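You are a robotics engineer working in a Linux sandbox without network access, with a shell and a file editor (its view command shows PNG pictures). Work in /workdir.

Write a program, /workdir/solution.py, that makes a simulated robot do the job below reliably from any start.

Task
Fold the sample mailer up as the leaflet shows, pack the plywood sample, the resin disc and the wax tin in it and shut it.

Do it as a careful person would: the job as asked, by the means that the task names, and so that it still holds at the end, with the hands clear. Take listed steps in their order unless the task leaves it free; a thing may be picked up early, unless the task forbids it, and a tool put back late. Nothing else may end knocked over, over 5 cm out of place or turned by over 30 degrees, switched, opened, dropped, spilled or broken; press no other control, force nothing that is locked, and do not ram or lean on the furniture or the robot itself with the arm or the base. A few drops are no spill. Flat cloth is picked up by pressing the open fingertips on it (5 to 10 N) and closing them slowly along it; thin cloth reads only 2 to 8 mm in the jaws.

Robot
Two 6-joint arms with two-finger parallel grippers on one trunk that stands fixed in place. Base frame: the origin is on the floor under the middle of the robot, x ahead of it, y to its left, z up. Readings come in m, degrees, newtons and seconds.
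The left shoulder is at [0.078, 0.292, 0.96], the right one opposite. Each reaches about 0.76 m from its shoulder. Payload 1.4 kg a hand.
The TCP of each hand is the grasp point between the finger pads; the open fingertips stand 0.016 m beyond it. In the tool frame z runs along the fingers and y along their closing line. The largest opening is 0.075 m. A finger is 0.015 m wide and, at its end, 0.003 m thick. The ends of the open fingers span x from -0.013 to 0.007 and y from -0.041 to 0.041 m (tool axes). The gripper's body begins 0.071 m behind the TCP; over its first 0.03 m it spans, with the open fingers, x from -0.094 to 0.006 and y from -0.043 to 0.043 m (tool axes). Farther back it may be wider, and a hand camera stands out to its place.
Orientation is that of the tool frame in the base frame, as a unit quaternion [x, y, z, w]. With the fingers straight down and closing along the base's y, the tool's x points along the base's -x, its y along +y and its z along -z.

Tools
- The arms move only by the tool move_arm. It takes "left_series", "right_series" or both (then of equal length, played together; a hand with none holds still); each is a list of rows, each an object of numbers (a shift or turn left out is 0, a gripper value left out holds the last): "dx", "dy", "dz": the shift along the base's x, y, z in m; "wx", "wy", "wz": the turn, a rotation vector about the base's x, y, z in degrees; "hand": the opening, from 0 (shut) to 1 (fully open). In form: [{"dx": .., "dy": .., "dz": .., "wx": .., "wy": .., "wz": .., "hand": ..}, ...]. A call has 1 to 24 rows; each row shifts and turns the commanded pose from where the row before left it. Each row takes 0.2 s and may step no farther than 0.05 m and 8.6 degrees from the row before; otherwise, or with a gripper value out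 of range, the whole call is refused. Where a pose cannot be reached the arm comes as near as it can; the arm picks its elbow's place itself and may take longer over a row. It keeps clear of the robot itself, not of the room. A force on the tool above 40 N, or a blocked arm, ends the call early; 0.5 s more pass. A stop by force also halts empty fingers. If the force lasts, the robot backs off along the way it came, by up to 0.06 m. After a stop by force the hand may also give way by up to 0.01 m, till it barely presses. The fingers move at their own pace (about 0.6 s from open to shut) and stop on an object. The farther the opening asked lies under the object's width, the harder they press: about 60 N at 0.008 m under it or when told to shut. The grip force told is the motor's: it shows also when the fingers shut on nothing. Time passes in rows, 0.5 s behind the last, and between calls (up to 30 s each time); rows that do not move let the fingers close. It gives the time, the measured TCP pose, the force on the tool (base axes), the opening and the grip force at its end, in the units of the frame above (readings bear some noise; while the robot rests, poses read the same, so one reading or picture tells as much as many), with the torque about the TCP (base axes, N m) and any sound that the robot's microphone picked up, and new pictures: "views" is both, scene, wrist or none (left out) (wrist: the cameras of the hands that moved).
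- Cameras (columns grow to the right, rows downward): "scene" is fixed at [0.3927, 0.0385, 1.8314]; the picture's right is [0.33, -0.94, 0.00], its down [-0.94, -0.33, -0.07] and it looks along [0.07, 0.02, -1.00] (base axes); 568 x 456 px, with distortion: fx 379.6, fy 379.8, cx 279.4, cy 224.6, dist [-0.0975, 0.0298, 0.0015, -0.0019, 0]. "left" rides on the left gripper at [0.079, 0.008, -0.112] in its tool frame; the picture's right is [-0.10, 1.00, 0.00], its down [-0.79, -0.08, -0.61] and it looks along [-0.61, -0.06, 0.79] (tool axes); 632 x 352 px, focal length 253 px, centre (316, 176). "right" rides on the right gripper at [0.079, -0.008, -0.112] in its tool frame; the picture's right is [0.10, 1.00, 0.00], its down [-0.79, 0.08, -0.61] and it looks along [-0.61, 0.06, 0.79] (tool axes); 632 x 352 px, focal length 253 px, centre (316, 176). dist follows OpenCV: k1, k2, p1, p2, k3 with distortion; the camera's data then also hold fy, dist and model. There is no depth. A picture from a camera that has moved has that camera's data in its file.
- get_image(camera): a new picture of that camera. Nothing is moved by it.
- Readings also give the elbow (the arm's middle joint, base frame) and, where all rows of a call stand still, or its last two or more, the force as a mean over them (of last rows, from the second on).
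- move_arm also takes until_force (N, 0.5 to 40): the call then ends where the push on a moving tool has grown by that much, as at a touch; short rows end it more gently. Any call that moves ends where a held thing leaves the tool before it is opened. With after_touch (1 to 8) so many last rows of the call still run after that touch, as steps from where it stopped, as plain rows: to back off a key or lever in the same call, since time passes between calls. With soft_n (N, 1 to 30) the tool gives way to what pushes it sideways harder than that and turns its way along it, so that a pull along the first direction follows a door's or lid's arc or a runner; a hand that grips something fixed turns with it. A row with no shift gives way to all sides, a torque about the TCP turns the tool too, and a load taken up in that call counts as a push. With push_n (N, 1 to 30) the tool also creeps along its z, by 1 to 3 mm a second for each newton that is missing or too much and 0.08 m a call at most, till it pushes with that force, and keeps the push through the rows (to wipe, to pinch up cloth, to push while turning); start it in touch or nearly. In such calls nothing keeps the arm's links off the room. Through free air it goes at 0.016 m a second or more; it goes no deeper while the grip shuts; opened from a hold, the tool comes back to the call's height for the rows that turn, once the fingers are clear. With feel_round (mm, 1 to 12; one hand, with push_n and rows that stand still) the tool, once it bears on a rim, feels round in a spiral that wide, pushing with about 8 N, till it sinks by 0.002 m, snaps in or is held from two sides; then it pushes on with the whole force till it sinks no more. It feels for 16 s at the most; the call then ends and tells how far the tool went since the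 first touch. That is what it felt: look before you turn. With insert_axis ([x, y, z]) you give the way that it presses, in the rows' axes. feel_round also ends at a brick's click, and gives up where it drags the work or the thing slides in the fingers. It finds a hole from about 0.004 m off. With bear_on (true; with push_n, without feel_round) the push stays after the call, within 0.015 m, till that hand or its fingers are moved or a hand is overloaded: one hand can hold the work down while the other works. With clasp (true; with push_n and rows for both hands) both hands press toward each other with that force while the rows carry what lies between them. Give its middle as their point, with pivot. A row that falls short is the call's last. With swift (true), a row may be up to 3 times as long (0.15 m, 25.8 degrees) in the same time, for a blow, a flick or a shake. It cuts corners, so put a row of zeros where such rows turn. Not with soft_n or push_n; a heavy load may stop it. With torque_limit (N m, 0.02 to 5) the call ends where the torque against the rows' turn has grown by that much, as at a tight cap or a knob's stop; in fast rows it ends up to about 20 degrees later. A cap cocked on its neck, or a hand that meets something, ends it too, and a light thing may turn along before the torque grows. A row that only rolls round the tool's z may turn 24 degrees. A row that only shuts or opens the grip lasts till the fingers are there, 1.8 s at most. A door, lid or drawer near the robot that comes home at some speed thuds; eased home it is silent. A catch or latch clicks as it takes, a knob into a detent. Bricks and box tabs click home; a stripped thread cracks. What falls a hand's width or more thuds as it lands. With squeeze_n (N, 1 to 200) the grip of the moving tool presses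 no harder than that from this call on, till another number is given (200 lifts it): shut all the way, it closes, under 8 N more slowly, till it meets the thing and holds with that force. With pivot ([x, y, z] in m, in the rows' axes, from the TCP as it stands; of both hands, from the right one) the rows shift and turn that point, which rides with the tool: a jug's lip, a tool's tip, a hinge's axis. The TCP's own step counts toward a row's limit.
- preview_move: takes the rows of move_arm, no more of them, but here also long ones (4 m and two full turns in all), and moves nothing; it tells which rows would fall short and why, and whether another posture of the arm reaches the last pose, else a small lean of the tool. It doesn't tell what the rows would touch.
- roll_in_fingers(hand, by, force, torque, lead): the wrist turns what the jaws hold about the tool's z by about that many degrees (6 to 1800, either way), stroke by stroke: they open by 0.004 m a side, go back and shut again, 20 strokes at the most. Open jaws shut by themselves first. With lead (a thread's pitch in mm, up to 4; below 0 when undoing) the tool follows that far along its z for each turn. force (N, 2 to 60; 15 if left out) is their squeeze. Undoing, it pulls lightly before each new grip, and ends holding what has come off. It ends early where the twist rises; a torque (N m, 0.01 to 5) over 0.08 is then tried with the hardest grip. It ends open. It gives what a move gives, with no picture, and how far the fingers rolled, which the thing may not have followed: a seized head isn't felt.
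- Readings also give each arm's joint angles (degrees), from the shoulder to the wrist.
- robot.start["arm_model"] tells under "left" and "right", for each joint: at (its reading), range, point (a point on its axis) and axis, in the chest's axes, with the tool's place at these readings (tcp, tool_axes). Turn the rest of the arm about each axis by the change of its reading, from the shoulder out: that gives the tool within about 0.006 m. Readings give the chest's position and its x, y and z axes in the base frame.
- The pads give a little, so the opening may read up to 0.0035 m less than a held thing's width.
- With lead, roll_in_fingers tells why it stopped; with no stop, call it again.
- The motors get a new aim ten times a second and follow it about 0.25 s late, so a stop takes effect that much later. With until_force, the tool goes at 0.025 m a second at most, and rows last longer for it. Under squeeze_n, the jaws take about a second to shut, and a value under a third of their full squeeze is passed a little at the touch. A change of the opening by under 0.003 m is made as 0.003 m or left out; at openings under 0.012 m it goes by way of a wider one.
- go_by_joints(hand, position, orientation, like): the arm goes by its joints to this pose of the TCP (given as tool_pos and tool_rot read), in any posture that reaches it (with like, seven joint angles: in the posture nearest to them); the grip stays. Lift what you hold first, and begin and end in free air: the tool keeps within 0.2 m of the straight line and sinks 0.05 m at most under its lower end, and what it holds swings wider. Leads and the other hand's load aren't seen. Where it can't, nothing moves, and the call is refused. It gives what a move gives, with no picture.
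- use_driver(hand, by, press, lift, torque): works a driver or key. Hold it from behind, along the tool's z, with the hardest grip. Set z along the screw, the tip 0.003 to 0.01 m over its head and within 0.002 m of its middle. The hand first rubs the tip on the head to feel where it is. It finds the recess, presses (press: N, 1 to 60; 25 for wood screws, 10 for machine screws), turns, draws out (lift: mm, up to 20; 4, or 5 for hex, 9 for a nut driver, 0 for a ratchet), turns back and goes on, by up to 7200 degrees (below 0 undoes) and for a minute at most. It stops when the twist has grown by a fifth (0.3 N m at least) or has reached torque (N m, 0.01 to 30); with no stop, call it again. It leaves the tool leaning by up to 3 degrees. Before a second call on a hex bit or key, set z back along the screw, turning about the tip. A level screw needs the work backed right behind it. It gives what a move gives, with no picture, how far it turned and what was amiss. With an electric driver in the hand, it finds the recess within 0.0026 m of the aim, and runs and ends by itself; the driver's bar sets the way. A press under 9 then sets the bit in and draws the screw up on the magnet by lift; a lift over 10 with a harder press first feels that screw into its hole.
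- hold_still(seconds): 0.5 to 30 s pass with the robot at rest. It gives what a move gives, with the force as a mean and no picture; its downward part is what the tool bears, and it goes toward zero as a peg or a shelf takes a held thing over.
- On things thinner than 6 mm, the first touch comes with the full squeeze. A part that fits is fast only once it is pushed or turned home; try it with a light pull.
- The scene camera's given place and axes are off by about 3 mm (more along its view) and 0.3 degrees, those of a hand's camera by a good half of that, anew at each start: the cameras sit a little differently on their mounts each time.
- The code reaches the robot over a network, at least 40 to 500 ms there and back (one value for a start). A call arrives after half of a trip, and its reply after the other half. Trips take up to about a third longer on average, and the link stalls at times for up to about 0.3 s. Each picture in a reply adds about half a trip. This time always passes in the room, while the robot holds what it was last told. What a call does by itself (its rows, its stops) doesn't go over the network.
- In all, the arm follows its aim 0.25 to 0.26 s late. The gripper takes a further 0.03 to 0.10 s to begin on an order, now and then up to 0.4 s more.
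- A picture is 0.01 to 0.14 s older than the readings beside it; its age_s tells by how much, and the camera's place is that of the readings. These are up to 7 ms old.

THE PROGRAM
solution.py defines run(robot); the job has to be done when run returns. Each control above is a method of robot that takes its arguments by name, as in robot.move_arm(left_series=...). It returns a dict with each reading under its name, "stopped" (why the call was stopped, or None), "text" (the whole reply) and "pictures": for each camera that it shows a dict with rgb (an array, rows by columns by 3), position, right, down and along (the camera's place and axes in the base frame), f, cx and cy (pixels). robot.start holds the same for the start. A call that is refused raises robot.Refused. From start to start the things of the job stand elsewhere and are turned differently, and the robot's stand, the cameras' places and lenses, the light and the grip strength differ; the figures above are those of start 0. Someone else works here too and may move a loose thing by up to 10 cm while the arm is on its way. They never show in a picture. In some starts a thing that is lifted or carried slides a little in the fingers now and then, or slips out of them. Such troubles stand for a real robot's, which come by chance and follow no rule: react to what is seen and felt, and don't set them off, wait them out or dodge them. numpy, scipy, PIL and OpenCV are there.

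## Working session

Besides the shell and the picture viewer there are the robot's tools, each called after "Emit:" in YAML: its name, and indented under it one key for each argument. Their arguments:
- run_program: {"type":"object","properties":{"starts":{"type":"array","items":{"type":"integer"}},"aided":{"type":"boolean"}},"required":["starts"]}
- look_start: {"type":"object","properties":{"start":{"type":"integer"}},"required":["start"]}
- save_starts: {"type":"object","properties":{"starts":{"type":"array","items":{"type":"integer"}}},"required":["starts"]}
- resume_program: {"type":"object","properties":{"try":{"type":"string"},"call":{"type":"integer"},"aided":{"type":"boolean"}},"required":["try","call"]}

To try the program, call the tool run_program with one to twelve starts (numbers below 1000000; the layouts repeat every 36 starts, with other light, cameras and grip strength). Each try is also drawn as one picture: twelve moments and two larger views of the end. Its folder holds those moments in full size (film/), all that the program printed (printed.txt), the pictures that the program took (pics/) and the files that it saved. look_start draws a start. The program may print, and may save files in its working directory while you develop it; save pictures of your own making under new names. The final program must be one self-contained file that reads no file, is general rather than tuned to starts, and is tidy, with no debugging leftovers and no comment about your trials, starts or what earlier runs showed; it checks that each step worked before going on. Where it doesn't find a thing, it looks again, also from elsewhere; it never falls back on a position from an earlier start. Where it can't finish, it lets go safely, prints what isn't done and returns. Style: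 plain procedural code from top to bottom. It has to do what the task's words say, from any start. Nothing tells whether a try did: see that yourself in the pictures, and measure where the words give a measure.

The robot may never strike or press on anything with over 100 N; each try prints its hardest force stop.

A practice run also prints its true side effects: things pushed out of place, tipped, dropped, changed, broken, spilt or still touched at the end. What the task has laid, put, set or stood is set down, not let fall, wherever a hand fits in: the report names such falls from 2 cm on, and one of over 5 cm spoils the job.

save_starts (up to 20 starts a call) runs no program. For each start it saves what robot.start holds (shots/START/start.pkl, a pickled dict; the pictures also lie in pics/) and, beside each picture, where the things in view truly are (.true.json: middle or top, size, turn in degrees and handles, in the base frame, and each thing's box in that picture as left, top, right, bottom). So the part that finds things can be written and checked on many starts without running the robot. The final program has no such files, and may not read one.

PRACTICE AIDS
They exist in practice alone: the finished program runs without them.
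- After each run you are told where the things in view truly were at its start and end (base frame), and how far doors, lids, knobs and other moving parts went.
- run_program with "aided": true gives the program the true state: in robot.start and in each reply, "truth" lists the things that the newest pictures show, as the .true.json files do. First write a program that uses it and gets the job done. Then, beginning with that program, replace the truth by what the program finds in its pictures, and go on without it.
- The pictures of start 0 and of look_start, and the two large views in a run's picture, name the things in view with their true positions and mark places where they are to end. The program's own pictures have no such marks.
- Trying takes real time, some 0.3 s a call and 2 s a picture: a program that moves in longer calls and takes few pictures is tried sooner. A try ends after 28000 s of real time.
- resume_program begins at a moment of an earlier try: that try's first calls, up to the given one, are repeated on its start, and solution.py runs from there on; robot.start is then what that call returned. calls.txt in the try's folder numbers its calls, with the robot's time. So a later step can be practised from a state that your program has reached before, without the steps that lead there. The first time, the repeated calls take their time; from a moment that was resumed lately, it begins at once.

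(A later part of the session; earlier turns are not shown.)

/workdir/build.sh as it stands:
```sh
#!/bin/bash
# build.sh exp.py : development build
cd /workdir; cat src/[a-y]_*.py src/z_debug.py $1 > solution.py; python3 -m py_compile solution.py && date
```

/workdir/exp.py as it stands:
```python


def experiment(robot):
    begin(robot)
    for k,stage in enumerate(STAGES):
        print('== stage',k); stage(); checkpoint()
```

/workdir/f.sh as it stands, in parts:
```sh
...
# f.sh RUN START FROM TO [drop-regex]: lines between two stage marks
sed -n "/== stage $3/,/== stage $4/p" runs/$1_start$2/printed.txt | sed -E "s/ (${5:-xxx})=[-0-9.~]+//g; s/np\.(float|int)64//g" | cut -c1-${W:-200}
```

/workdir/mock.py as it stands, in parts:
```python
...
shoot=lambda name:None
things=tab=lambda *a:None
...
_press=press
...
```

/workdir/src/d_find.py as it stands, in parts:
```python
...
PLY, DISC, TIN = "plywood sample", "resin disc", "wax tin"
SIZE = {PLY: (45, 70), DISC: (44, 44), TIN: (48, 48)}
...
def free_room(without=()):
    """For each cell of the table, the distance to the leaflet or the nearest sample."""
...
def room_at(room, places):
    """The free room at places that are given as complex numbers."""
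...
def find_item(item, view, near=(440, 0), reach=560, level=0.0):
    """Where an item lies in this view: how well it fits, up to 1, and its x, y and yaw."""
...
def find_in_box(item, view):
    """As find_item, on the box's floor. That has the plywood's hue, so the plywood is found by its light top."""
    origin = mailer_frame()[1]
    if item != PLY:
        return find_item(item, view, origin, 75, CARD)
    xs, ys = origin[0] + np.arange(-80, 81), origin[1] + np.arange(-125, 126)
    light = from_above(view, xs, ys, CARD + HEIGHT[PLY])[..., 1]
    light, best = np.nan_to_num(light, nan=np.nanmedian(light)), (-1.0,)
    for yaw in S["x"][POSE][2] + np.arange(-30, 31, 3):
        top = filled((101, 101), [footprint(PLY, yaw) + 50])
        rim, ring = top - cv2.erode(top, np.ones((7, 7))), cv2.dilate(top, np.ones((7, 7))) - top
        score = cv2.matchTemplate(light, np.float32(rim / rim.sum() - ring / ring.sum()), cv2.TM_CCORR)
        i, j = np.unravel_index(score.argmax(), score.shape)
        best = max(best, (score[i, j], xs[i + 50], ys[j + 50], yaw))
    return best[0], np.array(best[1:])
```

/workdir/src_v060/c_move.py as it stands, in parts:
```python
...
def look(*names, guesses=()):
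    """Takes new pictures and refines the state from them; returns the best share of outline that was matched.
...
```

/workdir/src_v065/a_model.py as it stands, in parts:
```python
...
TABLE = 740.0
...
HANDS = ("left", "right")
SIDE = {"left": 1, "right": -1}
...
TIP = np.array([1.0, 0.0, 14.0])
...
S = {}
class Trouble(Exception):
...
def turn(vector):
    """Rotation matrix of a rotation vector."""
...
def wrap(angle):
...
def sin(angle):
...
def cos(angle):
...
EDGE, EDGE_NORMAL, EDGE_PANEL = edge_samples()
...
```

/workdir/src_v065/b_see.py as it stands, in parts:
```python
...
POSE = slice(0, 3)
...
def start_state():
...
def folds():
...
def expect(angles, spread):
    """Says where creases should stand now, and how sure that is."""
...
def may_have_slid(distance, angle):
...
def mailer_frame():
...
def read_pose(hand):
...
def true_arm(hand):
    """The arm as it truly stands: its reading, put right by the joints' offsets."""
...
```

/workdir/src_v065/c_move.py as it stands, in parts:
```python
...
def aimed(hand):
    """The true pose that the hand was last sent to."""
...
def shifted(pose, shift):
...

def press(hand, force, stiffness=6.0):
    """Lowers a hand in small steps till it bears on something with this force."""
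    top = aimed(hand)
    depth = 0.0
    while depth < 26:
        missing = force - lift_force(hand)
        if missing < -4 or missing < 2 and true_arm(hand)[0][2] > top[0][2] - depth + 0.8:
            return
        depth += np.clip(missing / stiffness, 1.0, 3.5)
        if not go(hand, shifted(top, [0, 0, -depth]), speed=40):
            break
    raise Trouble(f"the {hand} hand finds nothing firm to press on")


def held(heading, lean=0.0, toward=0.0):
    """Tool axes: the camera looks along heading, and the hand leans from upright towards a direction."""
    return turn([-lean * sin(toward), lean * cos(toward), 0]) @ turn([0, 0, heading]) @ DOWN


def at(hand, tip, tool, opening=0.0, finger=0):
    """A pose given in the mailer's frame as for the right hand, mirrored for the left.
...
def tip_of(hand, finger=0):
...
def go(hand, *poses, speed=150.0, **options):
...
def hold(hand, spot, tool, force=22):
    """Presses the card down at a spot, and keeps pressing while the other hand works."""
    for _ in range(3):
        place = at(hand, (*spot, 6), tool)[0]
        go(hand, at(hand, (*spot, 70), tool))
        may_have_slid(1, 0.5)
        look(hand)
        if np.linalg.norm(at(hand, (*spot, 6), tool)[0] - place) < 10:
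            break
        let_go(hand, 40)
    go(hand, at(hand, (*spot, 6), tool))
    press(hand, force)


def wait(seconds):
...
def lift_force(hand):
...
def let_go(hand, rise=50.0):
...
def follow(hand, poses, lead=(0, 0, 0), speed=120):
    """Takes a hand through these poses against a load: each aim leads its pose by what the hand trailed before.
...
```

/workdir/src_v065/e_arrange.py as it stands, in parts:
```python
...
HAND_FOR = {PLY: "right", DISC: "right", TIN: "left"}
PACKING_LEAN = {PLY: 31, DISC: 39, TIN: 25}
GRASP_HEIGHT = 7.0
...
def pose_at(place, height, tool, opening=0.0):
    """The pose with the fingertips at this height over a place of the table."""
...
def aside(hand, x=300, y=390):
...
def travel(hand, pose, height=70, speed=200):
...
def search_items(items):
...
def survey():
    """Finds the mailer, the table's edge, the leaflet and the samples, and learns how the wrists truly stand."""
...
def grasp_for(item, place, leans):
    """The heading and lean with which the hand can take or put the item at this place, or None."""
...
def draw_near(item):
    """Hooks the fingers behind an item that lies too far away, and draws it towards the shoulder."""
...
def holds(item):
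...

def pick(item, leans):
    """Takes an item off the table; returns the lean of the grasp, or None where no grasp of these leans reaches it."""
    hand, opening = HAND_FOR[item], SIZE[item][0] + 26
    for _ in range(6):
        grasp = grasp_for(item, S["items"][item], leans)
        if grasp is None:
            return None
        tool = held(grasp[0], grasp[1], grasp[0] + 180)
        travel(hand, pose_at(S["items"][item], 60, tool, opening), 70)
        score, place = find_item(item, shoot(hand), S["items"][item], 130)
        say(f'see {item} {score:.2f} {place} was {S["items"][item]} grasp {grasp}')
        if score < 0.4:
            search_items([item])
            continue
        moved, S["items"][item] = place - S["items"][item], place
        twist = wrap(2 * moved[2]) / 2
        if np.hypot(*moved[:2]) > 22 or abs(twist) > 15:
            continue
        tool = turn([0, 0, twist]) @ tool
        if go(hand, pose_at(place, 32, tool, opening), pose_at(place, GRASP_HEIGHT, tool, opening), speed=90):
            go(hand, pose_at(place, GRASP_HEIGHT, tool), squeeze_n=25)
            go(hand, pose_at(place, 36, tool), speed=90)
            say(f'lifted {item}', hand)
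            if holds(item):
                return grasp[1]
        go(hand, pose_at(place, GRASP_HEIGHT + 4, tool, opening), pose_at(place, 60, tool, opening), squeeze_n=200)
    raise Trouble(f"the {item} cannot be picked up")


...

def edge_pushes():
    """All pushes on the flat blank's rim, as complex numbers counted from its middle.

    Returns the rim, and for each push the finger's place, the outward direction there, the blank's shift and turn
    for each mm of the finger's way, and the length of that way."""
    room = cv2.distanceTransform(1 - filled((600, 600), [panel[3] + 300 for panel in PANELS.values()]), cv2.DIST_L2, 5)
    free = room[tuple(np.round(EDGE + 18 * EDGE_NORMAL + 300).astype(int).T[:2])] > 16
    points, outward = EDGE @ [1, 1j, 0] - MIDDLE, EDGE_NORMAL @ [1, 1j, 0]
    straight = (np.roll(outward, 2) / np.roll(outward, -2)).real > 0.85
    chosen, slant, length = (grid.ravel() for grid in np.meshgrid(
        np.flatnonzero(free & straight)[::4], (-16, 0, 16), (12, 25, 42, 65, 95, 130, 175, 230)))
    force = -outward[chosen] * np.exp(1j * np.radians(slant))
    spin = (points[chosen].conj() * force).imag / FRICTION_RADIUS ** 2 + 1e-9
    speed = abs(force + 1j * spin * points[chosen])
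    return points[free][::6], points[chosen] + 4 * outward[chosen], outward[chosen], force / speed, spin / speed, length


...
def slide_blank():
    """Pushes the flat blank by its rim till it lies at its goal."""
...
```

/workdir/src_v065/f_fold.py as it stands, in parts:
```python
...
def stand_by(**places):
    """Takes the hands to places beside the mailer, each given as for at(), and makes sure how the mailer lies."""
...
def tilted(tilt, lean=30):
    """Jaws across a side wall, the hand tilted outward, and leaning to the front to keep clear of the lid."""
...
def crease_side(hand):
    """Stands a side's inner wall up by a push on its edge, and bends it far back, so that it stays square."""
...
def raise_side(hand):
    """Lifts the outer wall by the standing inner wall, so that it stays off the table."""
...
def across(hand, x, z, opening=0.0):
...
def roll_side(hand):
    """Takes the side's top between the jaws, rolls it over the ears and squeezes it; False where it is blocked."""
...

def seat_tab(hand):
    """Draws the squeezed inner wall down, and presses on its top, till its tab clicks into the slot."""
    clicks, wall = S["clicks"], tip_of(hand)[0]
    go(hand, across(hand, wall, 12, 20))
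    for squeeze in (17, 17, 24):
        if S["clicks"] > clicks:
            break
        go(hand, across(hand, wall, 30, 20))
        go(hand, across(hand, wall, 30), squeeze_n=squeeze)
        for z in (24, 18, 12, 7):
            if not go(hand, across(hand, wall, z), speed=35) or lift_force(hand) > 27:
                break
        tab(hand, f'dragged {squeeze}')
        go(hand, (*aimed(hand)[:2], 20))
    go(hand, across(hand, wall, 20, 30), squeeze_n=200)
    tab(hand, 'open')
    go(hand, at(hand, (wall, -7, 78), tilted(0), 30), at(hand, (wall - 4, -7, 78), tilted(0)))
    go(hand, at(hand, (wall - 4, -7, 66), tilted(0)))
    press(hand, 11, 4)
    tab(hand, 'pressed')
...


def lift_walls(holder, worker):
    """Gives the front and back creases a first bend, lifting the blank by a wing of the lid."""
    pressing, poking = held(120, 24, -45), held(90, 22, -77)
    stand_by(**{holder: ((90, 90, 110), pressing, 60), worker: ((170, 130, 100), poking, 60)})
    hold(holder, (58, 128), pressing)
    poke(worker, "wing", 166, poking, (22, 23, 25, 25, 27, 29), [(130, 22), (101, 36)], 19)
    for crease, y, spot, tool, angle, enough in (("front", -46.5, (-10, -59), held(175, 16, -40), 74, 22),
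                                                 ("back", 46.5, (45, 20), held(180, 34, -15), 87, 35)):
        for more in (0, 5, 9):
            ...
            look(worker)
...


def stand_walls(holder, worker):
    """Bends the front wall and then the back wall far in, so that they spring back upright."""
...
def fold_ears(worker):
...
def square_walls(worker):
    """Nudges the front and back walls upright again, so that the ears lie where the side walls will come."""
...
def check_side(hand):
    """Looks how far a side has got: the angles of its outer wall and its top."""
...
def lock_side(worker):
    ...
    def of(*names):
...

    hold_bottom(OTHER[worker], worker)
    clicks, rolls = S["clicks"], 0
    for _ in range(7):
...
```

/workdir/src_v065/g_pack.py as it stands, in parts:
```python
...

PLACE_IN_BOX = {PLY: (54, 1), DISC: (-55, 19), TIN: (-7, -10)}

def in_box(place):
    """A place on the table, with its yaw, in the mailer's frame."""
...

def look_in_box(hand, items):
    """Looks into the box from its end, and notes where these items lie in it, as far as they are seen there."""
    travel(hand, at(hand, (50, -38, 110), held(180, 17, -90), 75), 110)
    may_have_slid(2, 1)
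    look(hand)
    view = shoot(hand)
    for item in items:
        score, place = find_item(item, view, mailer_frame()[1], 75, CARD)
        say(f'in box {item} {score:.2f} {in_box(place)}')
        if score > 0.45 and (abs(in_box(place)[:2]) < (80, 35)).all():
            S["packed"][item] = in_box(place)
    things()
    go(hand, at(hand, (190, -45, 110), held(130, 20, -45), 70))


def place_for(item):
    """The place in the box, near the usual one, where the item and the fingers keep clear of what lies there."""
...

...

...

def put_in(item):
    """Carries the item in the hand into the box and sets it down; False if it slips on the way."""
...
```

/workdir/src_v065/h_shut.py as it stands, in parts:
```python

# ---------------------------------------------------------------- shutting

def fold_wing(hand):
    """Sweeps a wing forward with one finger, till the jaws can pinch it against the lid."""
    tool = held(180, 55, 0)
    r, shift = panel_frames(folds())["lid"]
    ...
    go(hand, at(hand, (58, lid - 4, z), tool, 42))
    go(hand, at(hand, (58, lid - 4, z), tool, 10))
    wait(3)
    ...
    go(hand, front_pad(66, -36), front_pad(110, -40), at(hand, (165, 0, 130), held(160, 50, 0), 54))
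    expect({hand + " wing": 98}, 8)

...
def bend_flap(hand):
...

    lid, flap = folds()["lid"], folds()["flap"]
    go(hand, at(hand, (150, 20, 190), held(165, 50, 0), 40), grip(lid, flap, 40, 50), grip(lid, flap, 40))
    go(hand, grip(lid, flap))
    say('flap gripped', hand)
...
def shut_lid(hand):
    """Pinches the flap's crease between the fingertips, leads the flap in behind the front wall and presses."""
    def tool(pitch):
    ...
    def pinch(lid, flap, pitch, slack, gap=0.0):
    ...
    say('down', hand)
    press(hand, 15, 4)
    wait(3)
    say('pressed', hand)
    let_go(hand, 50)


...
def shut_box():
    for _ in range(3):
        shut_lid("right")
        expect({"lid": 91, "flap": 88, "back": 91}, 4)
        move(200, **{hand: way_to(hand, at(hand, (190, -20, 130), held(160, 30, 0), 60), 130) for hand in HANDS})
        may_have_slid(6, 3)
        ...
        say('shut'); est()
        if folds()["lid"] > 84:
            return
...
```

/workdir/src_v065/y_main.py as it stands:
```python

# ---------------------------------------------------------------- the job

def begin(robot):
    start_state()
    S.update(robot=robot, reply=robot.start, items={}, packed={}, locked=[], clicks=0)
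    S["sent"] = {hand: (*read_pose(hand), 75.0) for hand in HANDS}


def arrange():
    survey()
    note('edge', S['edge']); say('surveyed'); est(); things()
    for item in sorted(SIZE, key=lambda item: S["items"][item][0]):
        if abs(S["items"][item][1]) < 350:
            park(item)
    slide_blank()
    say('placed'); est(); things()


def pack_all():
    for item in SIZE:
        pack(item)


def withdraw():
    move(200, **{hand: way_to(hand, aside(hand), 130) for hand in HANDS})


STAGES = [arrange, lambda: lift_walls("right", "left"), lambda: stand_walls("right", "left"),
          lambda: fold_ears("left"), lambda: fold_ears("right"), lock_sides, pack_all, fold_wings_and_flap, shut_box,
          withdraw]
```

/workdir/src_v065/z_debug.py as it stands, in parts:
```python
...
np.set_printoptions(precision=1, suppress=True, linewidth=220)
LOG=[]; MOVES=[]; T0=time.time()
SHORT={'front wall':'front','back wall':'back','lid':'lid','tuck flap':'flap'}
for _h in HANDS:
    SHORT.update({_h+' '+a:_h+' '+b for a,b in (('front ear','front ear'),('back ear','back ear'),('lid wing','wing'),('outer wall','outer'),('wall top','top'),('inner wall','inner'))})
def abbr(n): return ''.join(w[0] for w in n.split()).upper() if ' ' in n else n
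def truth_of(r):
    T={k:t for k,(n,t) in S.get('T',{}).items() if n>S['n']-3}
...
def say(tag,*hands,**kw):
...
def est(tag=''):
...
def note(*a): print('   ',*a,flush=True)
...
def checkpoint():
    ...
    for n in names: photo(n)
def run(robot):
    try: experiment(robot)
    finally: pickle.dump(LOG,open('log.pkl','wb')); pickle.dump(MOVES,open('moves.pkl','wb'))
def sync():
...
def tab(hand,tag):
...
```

```bash
cd /workdir && python3 - <<'EOF'
import re
def sub(f,a,b,n=1):
    s=open(f).read(); assert s.count(a)>=1,(f,a); 
    if n==1: assert s.count(a)==1,(f,a,s.count(a))
    open(f,'w').write(s.replace(a,b))
# press
s=open('src/c_move.py').read()
i=s.index('def press('); j=s.index('def held(')
s=s[:i]+'''def press(hand, force, stiffness=6.0, reach=26.0):
    """Lowers a hand in small steps till it bears on something with this force; False if it meets nothing firm."""
    top, depth = aimed(hand), 0.0
    while depth < reach:
        missing = force - lift_force(hand)
        if missing < -4 or missing < 2 and true_arm(hand)[0][2] > top[0][2] - depth + 0.8:
            return True
        depth += np.clip(missing / stiffness, 1.0, 3.5)
        if not go(hand, shifted(top, [0, 0, -depth]), speed=40):
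            break
    return False


'''+s[j:]
open('src/c_move.py','w').write(s)
sub('src/c_move.py','''    go(hand, at(hand, (*spot, 6), tool))
    press(hand, force)
''','''    go(hand, at(hand, (*spot, 6), tool))
    if not (press(hand, force) or press(hand, force, 10)):
        raise Trouble(f"the {hand} hand cannot hold the mailer down")
''')
sub('src/d_find.py','''    return best[0], np.array(best[1:])
''','''    return 1.5 * best[0], np.array(best[1:])
''')
# pick, park
s=open('src/e_arrange.py').read()
i=s.index('def pick('); j=s.index('def edge_pushes(')
s=s[:i]+'''def tip_height(hand):
    return (true_arm(hand)[0] + true_arm(hand)[1] @ TIP)[2] - TABLE


def pick(item, leans):
    """Takes an item off the table; returns the lean of the grasp, or None where no grasp of these leans reaches it."""
    hand, opening = HAND_FOR[item], SIZE[item][0] + 26
    ahead, missed = 0.0, False
    for _ in range(8):
        grasp = grasp_for(item, S["items"][item], leans)
        if grasp is None:
            return None
        heading, lean = grasp
        tool, forward_way = held(heading, lean, heading + 180), np.array([cos(heading), sin(heading), 0])
        travel(hand, pose_at(S["items"][item], 60, tool, opening), 70)
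        score, place = find_item(item, shoot(hand), S["items"][item], 130)
        say(f'see {item} {score:.2f} {place} was {S["items"][item]} grasp {heading:.0f} {lean}')
        if score < 0.4:
            search_items([item])
            continue
        moved, S["items"][item] = place - S["items"][item], place
        if missed and abs(moved @ forward_way) > 5:
            ahead += 3 * np.sign(moved @ forward_way)
        twist, missed = wrap(2 * moved[2]) / 2, False
        if np.hypot(*moved[:2]) > 22 or abs(twist) > 15:
            continue
        tool, place = turn([0, 0, twist]) @ tool, place + forward_way * (ahead + lean / 8) * (item != PLY)
        go(hand, pose_at(place, 32, tool, opening), speed=90)
        if go(hand, pose_at(place, GRASP_HEIGHT, tool, opening), speed=70):
            go(hand, pose_at(place, GRASP_HEIGHT, tool), squeeze_n=25)
            S["grasp height"] = max(GRASP_HEIGHT, tip_height(hand))
            go(hand, pose_at(place, S["grasp height"] + 29, tool), speed=90)
            say(f'lifted {item} at {S["grasp height"]:.1f}', hand)
            if holds(item):
                return lean
        go(hand, pose_at(place, GRASP_HEIGHT + 4, tool, opening), pose_at(place, 60, tool, opening), squeeze_n=200)
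        missed = True
    raise Trouble(f"the {item} cannot be picked up")


def release(item, play):
    """Lowers the item till it stands, and opens the fingers by so much."""
    hand = HAND_FOR[item]
    press(hand, 6, 3)
    go(hand, (*aimed(hand)[:2], SIZE[item][0] + play), squeeze_n=200)


def carry(item, place, tool):
    """Carries the item in the hand to a place, just high enough to pass over the others."""
    hand, height = HAND_FOR[item], S["grasp height"] + 29
    travel(hand, pose_at(place, height, tool), height, 130)


def set_down(item, place, tool):
    """Sets the item in the hand down at a place of the table; False if it has slipped out on the way."""
    hand = HAND_FOR[item]
    carry(item, place, tool)
    if not holds(item):
        go(hand, (*aimed(hand)[:2], 75), squeeze_n=200)
        return False
    go(hand, pose_at(place, S["grasp height"] + 6, tool), speed=70)
    release(item, 20)
    let_go(hand, 55)
    S["items"][item] = np.array(place, float)
    return True


def park(item):
    """Puts an item aside, clear of the folding, and turned so that it is easy to pack."""
    hand = HAND_FOR[item]
    for _ in range(5):
        lean = pick(item, (min(31, PACKING_LEAN[item]), 15, 0, 30, 40, -15, -28))
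        if lean is None:
            draw_near(item)
            continue
        room, first = free_room([item]), max(S["edge"] + 65, 380 if item == PLY else 330)
        r, origin = mailer_frame()
        blank = (EDGE @ r.T + origin)[:, :2]
        for place in [(x, y * SIDE[hand], 90) for y in (410, 470) for x in np.arange(first, 560, 20)]:
            grasp = grasp_for(item, place, [lean])
            if (room_at(room, np.array(complex(*place[:2]))) > 80 and np.linalg.norm(blank - place[:2], axis=1).min() > 55
                    and grasp and grasp_for(item, place, [PACKING_LEAN[item]])):
                break
        else:
            place, grasp = S["items"][item], None
        if set_down(item, place, held(grasp[0], lean, grasp[0] + 180) if grasp else aimed(hand)[1]):
            say(f'parked {item} {np.array(place)}', hand)
            return
        search_items([item])
    raise Trouble(f"the {item} cannot be put aside")


'''+s[j:]
open('src/e_arrange.py','w').write(s)
# packing
s=open('src/g_pack.py').read()
s=s.replace('PLACE_IN_BOX = {PLY: (54, 1), DISC: (-55, 19), TIN: (-7, -10)}','PLACE_IN_BOX = {PLY: (53, 0), DISC: (-54, 19), TIN: (-7, -11)}\nTRAIL = 3.0')
i=s.index('def look_in_box('); j=s.index('def place_for(')
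s=s[:i]+'''def look_in_box(hand, items):
    """Looks into the box from its end, and notes where these items lie in it, as far as they are seen there."""
    travel(hand, at(hand, (50, -38, 110), held(180, 17, -90), 75), 110)
    may_have_slid(2, 1)
    look(hand)
    view = shoot(hand)
    for item in items:
        score, place = find_in_box(item, view)
        say(f'in box {item} {score:.2f} {in_box(place)}')
        if score > 0.45 and (abs(in_box(place)[:2]) < (80, 35)).all():
            S["packed"][item] = in_box(place)
    things()
    go(hand, at(hand, (190, -45, 110), held(130, 20, -45), 70))


'''+s[j:]
i=s.index('def put_in(')
s=s[:i]+'''def slide_in_fingers(item):
    """How far ahead of the fingertips the item sits. The disc is seen too nearly edge on for that."""
    hand = HAND_FOR[item]
    if item == DISC:
        return 0.0
    tip = true_arm(hand)[0] + true_arm(hand)[1] @ TIP
    score, place = find_item(item, shoot(hand), tip, 24, tip_height(hand) - S["grasp height"])
    ahead = (in_box(place) - in_box(tip))[1]
    say(f'in hand {item} {score:.2f} {ahead:.1f}', hand)
    return ahead if score > 0.4 and abs(ahead) > 5 else 0.0


def put_in(item):
    """Carries the item in the hand into the box and sets it down there; False if that does not work out."""
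    hand, lean, low = HAND_FOR[item], PACKING_LEAN[item], S["grasp height"]
    beside, tool, _ = at(hand, (300, -18, 0), tilted(0, lean))
    carry(item, beside + tool @ TIP, tool)
    go(hand, at(hand, (185, -18, low + 29), tilted(0, lean)))
    may_have_slid(2, 1)
    look(hand)
    ahead = slide_in_fingers(item)
    things()
    if not holds(item) or abs(ahead) > 14:
        return False
    x, y = np.array(place_for(item)) * [-SIDE[hand], 1] - [TRAIL, ahead]
    tool = tilted(-np.sign(x) * np.interp(abs(x), [30, 50], [0, 11]), lean)
    go(hand, at(hand, (160, -18, low + 79), tool), at(hand, (x, -12, low + 79), tool))
    for shift in (0, 4, -4, 7):
        go(hand, at(hand, (x + shift, y, low + 69), tool))
        if not holds(item):
            return False
        follow(hand, [at(hand, (x + shift, y, low + z), tool) for z in (49, 29, 17, 9)], speed=70)
        say(f'lowered at {x + shift:.0f} {y:.0f}', hand)
        if tip_of(hand)[2] < low + 14:
            break
    else:
        go(hand, at(hand, (x, y, low + 69), tool), at(hand, (x, -12, low + 79), tool),
           at(hand, (185, -18, low + 79), tool))
        return False
    release(item, 6)
    say('released', hand)
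    (x, y, _), opening = tip_of(hand), aimed(hand)[2]
    go(hand, at(hand, (x, y, 45), tool, opening), at(hand, (x, y - 4, 90), tool, opening), speed=90)
    go(hand, at(hand, (max(x, 30), -35, 110), tilted(0, 25), opening))
    return True


def pack(item):
    hand = HAND_FOR[item]
    for _ in range(6):
        if pick(item, [PACKING_LEAN[item]]) is None:
            park(item)
            continue
        if not put_in(item) and holds(item):
            beside, tool, _ = at(hand, (300, -18, 0), tilted(0, PACKING_LEAN[item]))
            if set_down(item, [*(beside + tool @ TIP)[:2], S["x"][POSE][2]], tool):
                continue
        go(hand, (*aimed(hand)[:2], aimed(hand)[2] or 75), squeeze_n=200)
        look_in_box(hand, [*S["packed"], item])
        if item in S["packed"]:
            del S["items"][item]
            go(hand, aside(hand), speed=250)
            return
        search_items([item])
    raise Trouble(f"the {item} cannot be packed")
'''
open('src/g_pack.py','w').write(s)
# seat_tab
s=open('src/f_fold.py').read()
i=s.index('def seat_tab('); j=s.index('def lift_walls(')
s=s[:i]+'''def drag_inner(hand, wall, squeeze):
    """Draws the inner wall down with the jaws closed lightly across the side."""
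    go(hand, across(hand, wall, 30, aimed(hand)[2]))
    go(hand, across(hand, wall, 30), squeeze_n=squeeze)
    for z in (24, 18, 12, 7):
        if not go(hand, across(hand, wall, z), speed=35) or lift_force(hand) > 27:
            break
    tab(hand, f'dragged {squeeze}')
    go(hand, (*aimed(hand)[:2], 20), squeeze_n=200)


def press_top(hand, wall):
    go(hand, across(hand, wall, 20, 30))
    go(hand, at(hand, (wall, -7, 78), tilted(0), 30), at(hand, (wall - 3, -7, 78), tilted(0)))
    go(hand, at(hand, (wall - 3, -7, 68), tilted(0)))
    press(hand, 14, 4, 16)
    tab(hand, 'pressed')
    go(hand, at(hand, (wall - 3, -7, 80), tilted(0)))
    go(hand, at(hand, (wall, -7, 80), tilted(0), 36), across(hand, wall, 60, 36))


def seat_tab(hand):
    """Works the squeezed inner wall down till its tab clicks into the slot, and then right home."""
    clicks, wall = S["clicks"], tip_of(hand)[0]
    go(hand, across(hand, wall, 12, 20))
    for k, squeeze in enumerate((17, 17, 24, 24)):
        drag_inner(hand, wall, squeeze)
        if k >= 2 and S["clicks"] == clicks:
            press_top(hand, wall)
        if S["clicks"] > clicks:
            drag_inner(hand, wall, 17)
            break
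    go(hand, across(hand, wall, max(20, tip_of(hand)[2]), 30))
    tab(hand, 'open')
    go(hand, at(hand, (wall, -7, 78), tilted(0), 30), at(hand, (wall, -10, 90), tilted(0), 30))


'''+s[j:]
a=s.index('    clicks, rolls = S["clicks"], 0'); b=s.index('    if S["clicks"] > clicks:\n        S["locked"]')
s=s[:a]+'''    clicks, rolls, nudges = S["clicks"], 0, 0
    for _ in range(11):
        outer, top = check_side(worker)
        if outer < 28 and top < 62:
            crease_side(worker)
        elif outer < 28:
            raise_side(worker)
        elif not S["locked"] and nudges <= rolls + (folds()["back"] < 77):
            square_walls(worker)
            nudges += 1
        else:
            rolls += 1
            if roll_side(worker):
                seat_tab(worker)
            expect(dict(zip(of("outer", "top", "inner"), (89, 72, 104))), 8)
            if S["clicks"] > clicks or rolls == 2:
                break
'''+s[b:]
open('src/f_fold.py','w').write(s)
# shut
sub('src/h_shut.py','go(hand, at(hand, (58, lid - 4, z), tool, 10))','go(hand, at(hand, (58, lid - 4, z), tool, 13))')
sub('src/h_shut.py','expect({hand + " wing": 98}, 8)','expect({hand + " wing": 94}, 8)')
sub('src/h_shut.py','''    lid, flap = folds()["lid"], folds()["flap"]
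    go(hand, at(hand, (110, 40, 200), held(170, 35, -45), 52), pinch(lid, flap, 14, 0, 14))
''','''    for _ in range(3):
        before, above = S["x"][POSE].copy(), shifted(pinch(folds()["lid"], folds()["flap"], 14, 0, 14), [0, 0, 22])
        go(hand, at(hand, (120, 60, 215), held(170, 35, -45), 52), above)
        may_have_slid(2, 1)
        look("scene", *HANDS)
        say('above flap'); est()
        if abs(S["x"][POSE] - before).max() < 10:
            break
    lid, flap = folds()["lid"], folds()["flap"]
    go(hand, pinch(lid, flap, 14, 0, 14))
''')
sub('src/h_shut.py','''    press(hand, 15, 4)
    wait(3)
    say('pressed', hand)
    let_go(hand, 50)
''','''    for force in (15, 26):
        press(hand, force, 4)
        height = tip_of(hand, -1)[2]
        say('pressed', hand, finger=-1)
        if height < SHUT_HEIGHT:
            break
    wait(3)
    let_go(hand, 50)
    return height < SHUT_HEIGHT
''')
sub('src/h_shut.py','''"""Pinches the flap's crease between the fingertips, leads the flap in behind the front wall and presses."""''','''"""Pinches the flap's crease, leads the flap in behind the front wall and presses; True if the lid goes home."""''')
sub('src/h_shut.py','''# ---------------------------------------------------------------- shutting
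''','''# ---------------------------------------------------------------- shutting

SHUT_HEIGHT = 63.0

''')
sub('src/h_shut.py','''        shut_lid("right")
        expect({"lid": 91, "flap": 88, "back": 91}, 4)
''','''        home = shut_lid("right")
        expect({"lid": 91, "flap": 88, "back": 91} if home else {"lid": 73, "flap": 102, "back": 91}, 4)
''')
sub('src/h_shut.py','if folds()["lid"] > 84:','if home and folds()["lid"] > 82:')
EOF
cat mock.py | head -70
```

```text
# mock.py [x y yaw] : runs solution.py on a kinematic robot; tells reach, chest, table, hand-hand and (with -p) panel gaps
import sys,os,pickle,numpy as np,traceback
args=[a for a in sys.argv[1:] if not a.startswith('-') or a[1].isdigit()]; PAN='-p' in sys.argv; VERB='-v' in sys.argv
pose=[float(a) for a in args[:3]] if args else [393,75,-89]
os.makedirs('/tmp/mock',exist_ok=True); os.chdir('/tmp/mock')
exec(open('/workdir/solution.py').read())
_c=open('/workdir/chk.py').read(); exec(_c[_c.index('from scipy.spatial'):_c.index('def place(')])
class Mock:
    class Refused(Exception): pass
    def __init__(s):
        s.start=pickle.load(open('/workdir/shots/15/start.pkl','rb')); s.t=0; s.n=0; s.f=dict(left=0,right=0)
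        s.start['truth']=[dict(name='sample mailer',centre=[pose[0]/1000,pose[1]/1000,.741],yaw=pose[2],tilt=0)]
        s.p={h:[np.array(s.start[h+'_tool_pos'])*1000,Rotation.from_quat(s.start[h+'_tool_rot']).as_matrix(),75.] for h in HANDS}
    def reply(s,stopped=None):
        r=dict(s.start,time=s.t,stopped=stopped,text='',pictures={})
        for h,(p,t,o) in s.p.items():
            low=min((p+t@(TIP+[0,f*o/2,0]))[2] for f in(1,-1))-TABLE; s.f[h]=max(0,2-low)*5; p=p+[0,0,max(0,2-low)]
            r.update({h+'_force':[0,0,s.f[h]],h+'_tool_pos':p/1000,h+'_tool_rot':Rotation.from_matrix(t).as_quat(),h+'_opening':o/1000,h+'_joint angles':np.insert(inverse(h,p,t),2,0)})
        return r
    def move_arm(s,**k):
        ser={h:k[h+'_series'] for h in HANDS if h+'_series' in k}; n=max(map(len,ser.values())); assert 1<=n<=24
        s.t+=.6; worst={}; stop=None
        def note(key,v,lim):
            if v<lim: worst[key]=min(worst.get(key,99),round(v))
        for i in range(n):
            s.t+=.2
            for h,rows in ser.items():
                r=rows[i]; d=np.array([r.get(a,0) for a in('dx','dy','dz')])*1000; w=np.array([r.get(a,0) for a in('wx','wy','wz')],float)
                assert np.linalg.norm(d)<=50.01 and np.linalg.norm(w)<=8.6,(d,w)
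                P=s.p[h]; P[0]=P[0]+d; P[1]=turn(w)@P[1]; P[2]=r.get('hand',P[2]/75)*75
                low=min((P[0]+P[1]@(TIP+[0,f*P[2]/2,0]))[2] for f in(1,-1))-TABLE
                if 'until_force' in k and low<0: P[0][2]-=low; stop='touch'
                if 'push_n' in k and low<15: P[0][2]-=low-3
                q=inverse(h,P[0],P[1]); m=np.minimum(q-RANGE[:,0],RANGE[:,1]-q); note(f'{h[0]} j{m.argmin()+1}',m.min(),10)
                if not QUIET and (i%2==0 or i==n-1):
                    c=chest_gap(h,P); note(f'{h[0]} chest {c[1]}',c[0],32); c=table_gap(h,P); note(f'{h[0]} table {c[1]}',c[0],12)
                    if PAN:
                        for kk,v in panel_gaps(h,P,{**folds(),**LIVE},4).items(): note(f'{h[0]} {kk}',v,4)
            if not QUIET and (i%2==0 or i==n-1):
                if apart(balls('left',s.p['left']),balls('right',s.p['right']))<45:
                    g=hands_gap(s.p['left'],s.p['right']); note(f'hands {g[1]}-{g[2]}',g[0],28)
            if stop: break
        for key in [k for k,v in worst.items() if k.endswith('/finger') and v>=-1 and any(w in k for w in ('bottom',))]: del worst[key]
        if worst and not QUIET:
            st=[f"{f.name}:{f.lineno}" for f in traceback.extract_stack() if f.filename=='<string>' and f.name not in('move','go','run','<lambda>','follow','travel','hold','let_go')][-2:]
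            for kk,v in worst.items(): WARN.setdefault(st[0].split(':')[0]+'>'+st[-1] if len(st)>1 and not st[-1].startswith('press') else st[0],{}).setdefault(kk,[]).append(v)
        return s.reply(stop)
    def hold_still(s,seconds): s.t+=seconds; return s.reply()
    def get_image(s,camera): s.t+=.3; return dict(s.reply(),pictures=s.start['pictures'])
LIVE={}; QUIET=False; WARN={}
_against=against; _expect=expect; _follow=follow; FOLLOWING=[0]
def against(hand,panel,spot,angles,*a,**k):
    if FOLLOWING[0]: LIVE.clear(); LIVE.update({n.replace('right',hand):v for n,v in angles.items()})
    return _against(hand,panel,spot,angles,*a,**k)
def follow(*a,**k):
    FOLLOWING[0]=1; r=_follow(*a,**k); FOLLOWING[0]=0; LIVE.clear(); return r
def use_picture(name,picture): return 1.0
best_guess=lambda *a:None
shoot=lambda name:None
things=tab=lambda *a:None
def find_item(item,view,near=None,reach=0,level=0): return 0.9,(S['items'].get(item,np.zeros(3)) if level<10 else np.array([*near[:2],S['x'][2]]))
holds=lambda item:True
if not VERB: say=est=lambda *a,**k:None
checkpoint=lambda:None
_press=press
def press(hand,*a,**k):
    if tip_of(hand)[2]<30: _press(hand,*a,**k)
_free_edge=free_edge
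def free_edge(*a):
    p=_free_edge(*a); p[2]=max(p[2],21); return p
```

```bash
cd /workdir && sed -n 70,120p mock.py
```

```text
    p=_free_edge(*a); p[2]=max(p[2],21); return p
_take2=take
def take(reply):
    S["clicks"]+=1; return _take2(reply)
m=Mock(); begin(m); S['x'][POSE]=pose; S['edge']=210; S['leaflet']=np.zeros((len(XS),len(YS)),np.uint8)
S['items']={PLY:np.array([380,-410,90.]),DISC:np.array([280,-410,90.]),TIN:np.array([300,410,90.])}
for h in HANDS: m.p[h]=list(aside(h)); S['sent'][h]=aside(h)
S['reply']=m.reply()
sel=[int(c) for a in sys.argv if a.startswith('-s') for c in a[2:]]
_ma=m.move_arm
for k,stage in enumerate(STAGES):
    if k==0: continue
    QUIET=bool(sel) and k not in sel
    if not QUIET: print('stage',k)
    stage()
    for w,d in WARN.items(): print('  ',w,{kk:min(v) for kk,v in d.items()})
    WARN.clear()
    if sel and k>=max(sel): break
print('mock ok, sim time',round(m.t))
```

```bash
cd /workdir && python3 - <<'EOF'
s=open('mock.py').read()
s=s.replace("    if tip_of(hand)[2]<30: _press(hand,*a,**k)\n","    if tip_of(hand)[2]<30: _press(hand,*a,**k)\n    return True\n")
s=s.replace("holds=lambda item:True","holds=lambda item:True\ndef find_in_box(item,view): return 0.9,np.array([*(mailer_frame()[1]+mailer_frame()[0]@[*PLACE_IN_BOX[item],0])[:2],S['x'][2]])")
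open('mock.py','w').write(s)
EOF
./build.sh exp.py; (timeout 550 python3 mock.py 405 10 -90 -p -s5 > /tmp/m5.txt 2>&1 &) ; timeout 550 python3 mock.py 405 10 -90 -p -s68 2>&1 | cut -c1-260; sleep 5; cat /tmp/m5.txt | cut -c1-260
```

```text
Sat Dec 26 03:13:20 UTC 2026
stage 6
   release:1041 {'r front/finger': 3, 'r front/body': 2, 'l front/finger': 1}
   put_in>release:1042 {'r front/finger': 0, 'r front/body': 2, 'r left front ear/finger': 1, 'r left outer/finger': 3, 'r left top/finger': -1, 'r left inner/finger': -1, 'l front/finger': 1}
   pack>pick:1012 {'r j6': 6, 'l chest cam': 28}
   pack>pick:1025 {'r j6': 6}
   pack>pick:1026 {'r j6': 7}
   pack>pick:1027 {'r j6': 7}
   pack>pick:1029 {'r j6': 7}
   put_in>carry:1048 {'r j6': 7}
   pack>put_in:1747 {'r left top/finger': 0, 'r left inner/finger': 0}
stage 8
   shut_box>shut_lid:1845 {'r flap/finger': -1}
mock ok, sim time 586
stage 5
   hold_bottom:1574 {'r right front ear/body': 3, 'l left wing/body': -1, 'l left top/finger': 2, 'l left inner/finger': 1, 'l left outer/body': 2, 'l left top/body': 1}
   lock_side>raise_side:1446 {'l left inner/finger': -1, 'r right inner/finger': -1}
   lock_side>raise_side:1448 {'l left inner/finger': -1, 'r right inner/finger': -1}
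   square_walls>push_back:1407 {'l flap/finger': 1}
   square_walls>push_back:1410 {'l flap/finger': -1}
   square_walls>push_front:1391 {'l front/finger': -1}
   square_walls>push_front:1394 {'l front/finger': -1}
   lock_side>roll_side:1467 {'l left inner/finger': -1, 'r right inner/finger': -1}
   lock_side>roll_side:1469 {'l left outer/finger': 0, 'l left inner/finger': -1, 'l left top/finger': -1, 'l left front ear/finger': 3, 'l left inner/body': -1, 'r right outer/finger': 0, 'r right inner/finger': -1, 'r right top/finger': -1, 'r right front ea
   lock_side>roll_side:1475 {'l left outer/finger': -1, 'l left inner/finger': -1, 'l left inner/body': -1, 'r right outer/finger': -1, 'r right inner/finger': -1, 'r right inner/body': -1}
   lock_side>roll_side:1476 {'l left front ear/finger': -1, 'l left back ear/finger': 3, 'l left inner/body': -1, 'r right front ear/finger': -1, 'r right back ear/finger': 0, 'r right inner/body': -1}
   lock_side>roll_side:1477 {'l left front ear/finger': -1, 'l left back ear/finger': 3, 'l left inner/finger': 3, 'l left inner/body': -1, 'r right front ear/finger': -1, 'r right back ear/finger': 0, 'r right inner/finger': 3, 'r right inner/body': -1}
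   lock_side>seat_tab:1506 {'l left outer/finger': 1, 'l left inner/finger': -1, 'l left inner/body': -1, 'r right outer/finger': 0, 'r right inner/finger': -1, 'r right inner/body': -1}
   seat_tab>drag_inner:1484 {'l left inner/finger': -1, 'r right inner/finger': -1}
   seat_tab>drag_inner:1485 {'l left front ear/finger': -1, 'l left inner/finger': 3, 'r right front ear/finger': -1, 'r right back ear/finger': 1, 'r right inner/finger': 3}
   seat_tab>drag_inner:1487 {'l left front ear/finger': -1, 'l left inner/finger': 3, 'l left inner/body': -1, 'l left back ear/finger': 2, 'l left outer/finger': 2, 'r right front ear/finger': -1, 'r right back ear/finger': -1, 'r right inner/finger': 3, 'r r
   seat_tab>drag_inner:1490 {'l left outer/finger': -1, 'l left inner/finger': -1, 'l left inner/body': -1, 'r right outer/finger': -1, 'r right inner/finger': -1, 'r right inner/body': -1}
   lock_side>seat_tab:1514 {'l left outer/finger': 2, 'l left inner/finger': -1, 'l left inner/body': 0, 'r right outer/finger': 2, 'r right inner/finger': -1, 'r right inner/body': 0}
   lock_side>seat_tab:1516 {'l left inner/finger': -1, 'r right inner/finger': -1}
   lock_side>hold_bottom:1574 {'l left wing/body': -1}
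   lock_side>leave_bottom:1580 {'l left wing/body': -1}
mock ok, sim time 385
```

```bash
cd /workdir && python3 - <<'EOF'
def sub(f,a,b):
    s=open(f).read(); assert s.count(a)==1,(f,a,s.count(a)); open(f,'w').write(s.replace(a,b))
sub('src/g_pack.py','{PLY: (53, 0), DISC: (-54, 19), TIN: (-7, -11)}','{PLY: (53, 0), DISC: (-53, 19), TIN: (-7, -10)}')
sub('src/e_arrange.py','''            if holds(item):
                return lean
''','''            if holds(item):
                S["carried"] = item
                return lean
''')
sub('src/e_arrange.py','''    go(hand, (*aimed(hand)[:2], SIZE[item][0] + play), squeeze_n=200)
''','''    go(hand, (*aimed(hand)[:2], SIZE[item][0] + play), squeeze_n=200)
    S["carried"] = None
''')
sub('src/e_arrange.py','''        go(hand, (*aimed(hand)[:2], 75), squeeze_n=200)
        return False
    go(hand, pose_at(place, S["grasp height"] + 6''','''        go(hand, (*aimed(hand)[:2], 75), squeeze_n=200)
        S["carried"] = None
        return False
    go(hand, pose_at(place, S["grasp height"] + 6''')
sub('src/g_pack.py','''        go(hand, (*aimed(hand)[:2], aimed(hand)[2] or 75), squeeze_n=200)
''','''        go(hand, (*aimed(hand)[:2], SIZE[item][0] + 6), squeeze_n=200)
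        S["carried"] = None
''')
sub('src/f_fold.py','''    stand_by(**{holder: ((90, 90, 110), pressing, 60), worker: ((170, 130, 100), poking, 60)})
    hold(holder, (58, 128), pressing)
''','''    stand_by(**{holder: ((90, 90, 110), pressing, 60), worker: ((170, 130, 100), poking, 60)})
    if folds()["back"] > 28:
        return
    hold(holder, (58, 128), pressing)
''')
open('src/y_main.py','w').write('''

# ---------------------------------------------------------------- the job

def begin(robot):
    start_state()
    S.update(robot=robot, reply=robot.start, items={}, packed={}, locked=[], carried=None, clicks=0)
    S["sent"] = {hand: (*read_pose(hand), 75.0) for hand in HANDS}


def arrange():
    survey()
    note('edge', S['edge']); say('surveyed'); est(); things()
    for item in sorted(SIZE, key=lambda item: S["items"][item][0]):
        if abs(S["items"][item][1]) < 350:
            park(item)
    slide_blank()
    say('placed'); est(); things()


def pack_all():
    for item in SIZE:
        if item not in S["packed"]:
            pack(item)


def withdraw():
    """Lets go of whatever the hands hold, and takes them out of the way."""
    wait(0.5)
    S["sent"] = {hand: (*read_pose(hand), S["sent"][hand][2]) for hand in HANDS}
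    item = S["carried"]
    if item and holds(item):
        hand, place = HAND_FOR[item], S["items"][item]
        heading, lean = grasp_for(item, place, (PACKING_LEAN[item], 15, 0)) or (0, 0)
        tool = held(heading, lean, heading + 180)
        travel(hand, pose_at(place, 40, tool), 90)
        set_down(item, place, tool)
    for hand in HANDS:
        go(hand, (*aimed(hand)[:2], max(30, aimed(hand)[2])), squeeze_n=200)
        travel(hand, aside(hand), 130)


STAGES = [("laying out the blank", arrange),
          ("creasing the front and back walls", lambda: lift_walls("right", "left")),
          ("standing them up", lambda: stand_walls("right", "left")),
          ("folding in the left ears", lambda: fold_ears("left")),
          ("folding in the right ears", lambda: fold_ears("right")),
          ("locking the side walls", lock_sides),
          ("packing the samples", pack_all),
          ("folding the wings and the flap", fold_wings_and_flap),
          ("shutting the lid", shut_box)]


def attempt(step):
    """Runs a step; returns what went wrong, or None."""
    try:
        step()
    except (Trouble, S["robot"].Refused) as error:
        note('TROUBLE', error)
        return str(error)
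    return None


def run(robot):
    begin(robot)
    for k, (_, stage) in enumerate(STAGES):
        note('== stage', k)
        trouble = attempt(stage)
        if trouble:
            attempt(withdraw)
            trouble = attempt(stage)
        if trouble:
            attempt(withdraw)
            print(f"Stopped because {trouble}. Not done: {'; '.join(name for name, _ in STAGES[k:])}.")
            return
        checkpoint()
    attempt(withdraw)
    print("The mailer is folded, packed and shut.")
''')
s=open('src/z_debug.py').read()
s=s.replace("LOG=[]; MOVES=[]; T0=time.time()","""LOG=[]; MOVES=[]; T0=time.time()
import builtins, traceback
_out=open('debug.txt','w')
def print(*a,**k):
    builtins.print(*a,file=_out,flush=True)
    if str(a[0]).startswith(('Stopped','The mailer')): builtins.print(*a)""")
s=s.replace("""def run(robot):
    try: experiment(robot)
    finally:""","""_run=run
def run(robot):
    try: experiment(robot)
    except Exception: print('Stopped by',traceback.format_exc()[-900:])
    finally:""")
open('src/z_debug.py','w').write(s)
open('exp.py','w').write('''

def experiment(robot):
    _run(robot)
''')
s=open('mock.py').read()
s=s.replace("for k,stage in enumerate(STAGES):","for k,(_,stage) in enumerate(STAGES+[(0,withdraw)]):").replace("_c=open(","import builtins; print=builtins.print\n_c=open(")
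open('mock.py','w').write(s)
s=open('f.sh').read().replace('printed.txt','debug.txt'); open('f.sh','w').write(s)
EOF
for d in runs/065_*; do cp $d/printed.txt $d/debug.txt; done
./build.sh exp.py; timeout 550 python3 mock.py 405 10 -90 -s1234789 2>&1 | cut -c1-200
```

```text
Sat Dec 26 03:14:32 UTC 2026
stage 1
   lift_walls>poke:1308 {'hands finger-body': 26}
   lift_walls>lift_by_wing:1344 {'hands finger-yawmotor': 26}
stage 2
stage 3
stage 4
stage 7
stage 8
stage 9
mock ok, sim time 592
```

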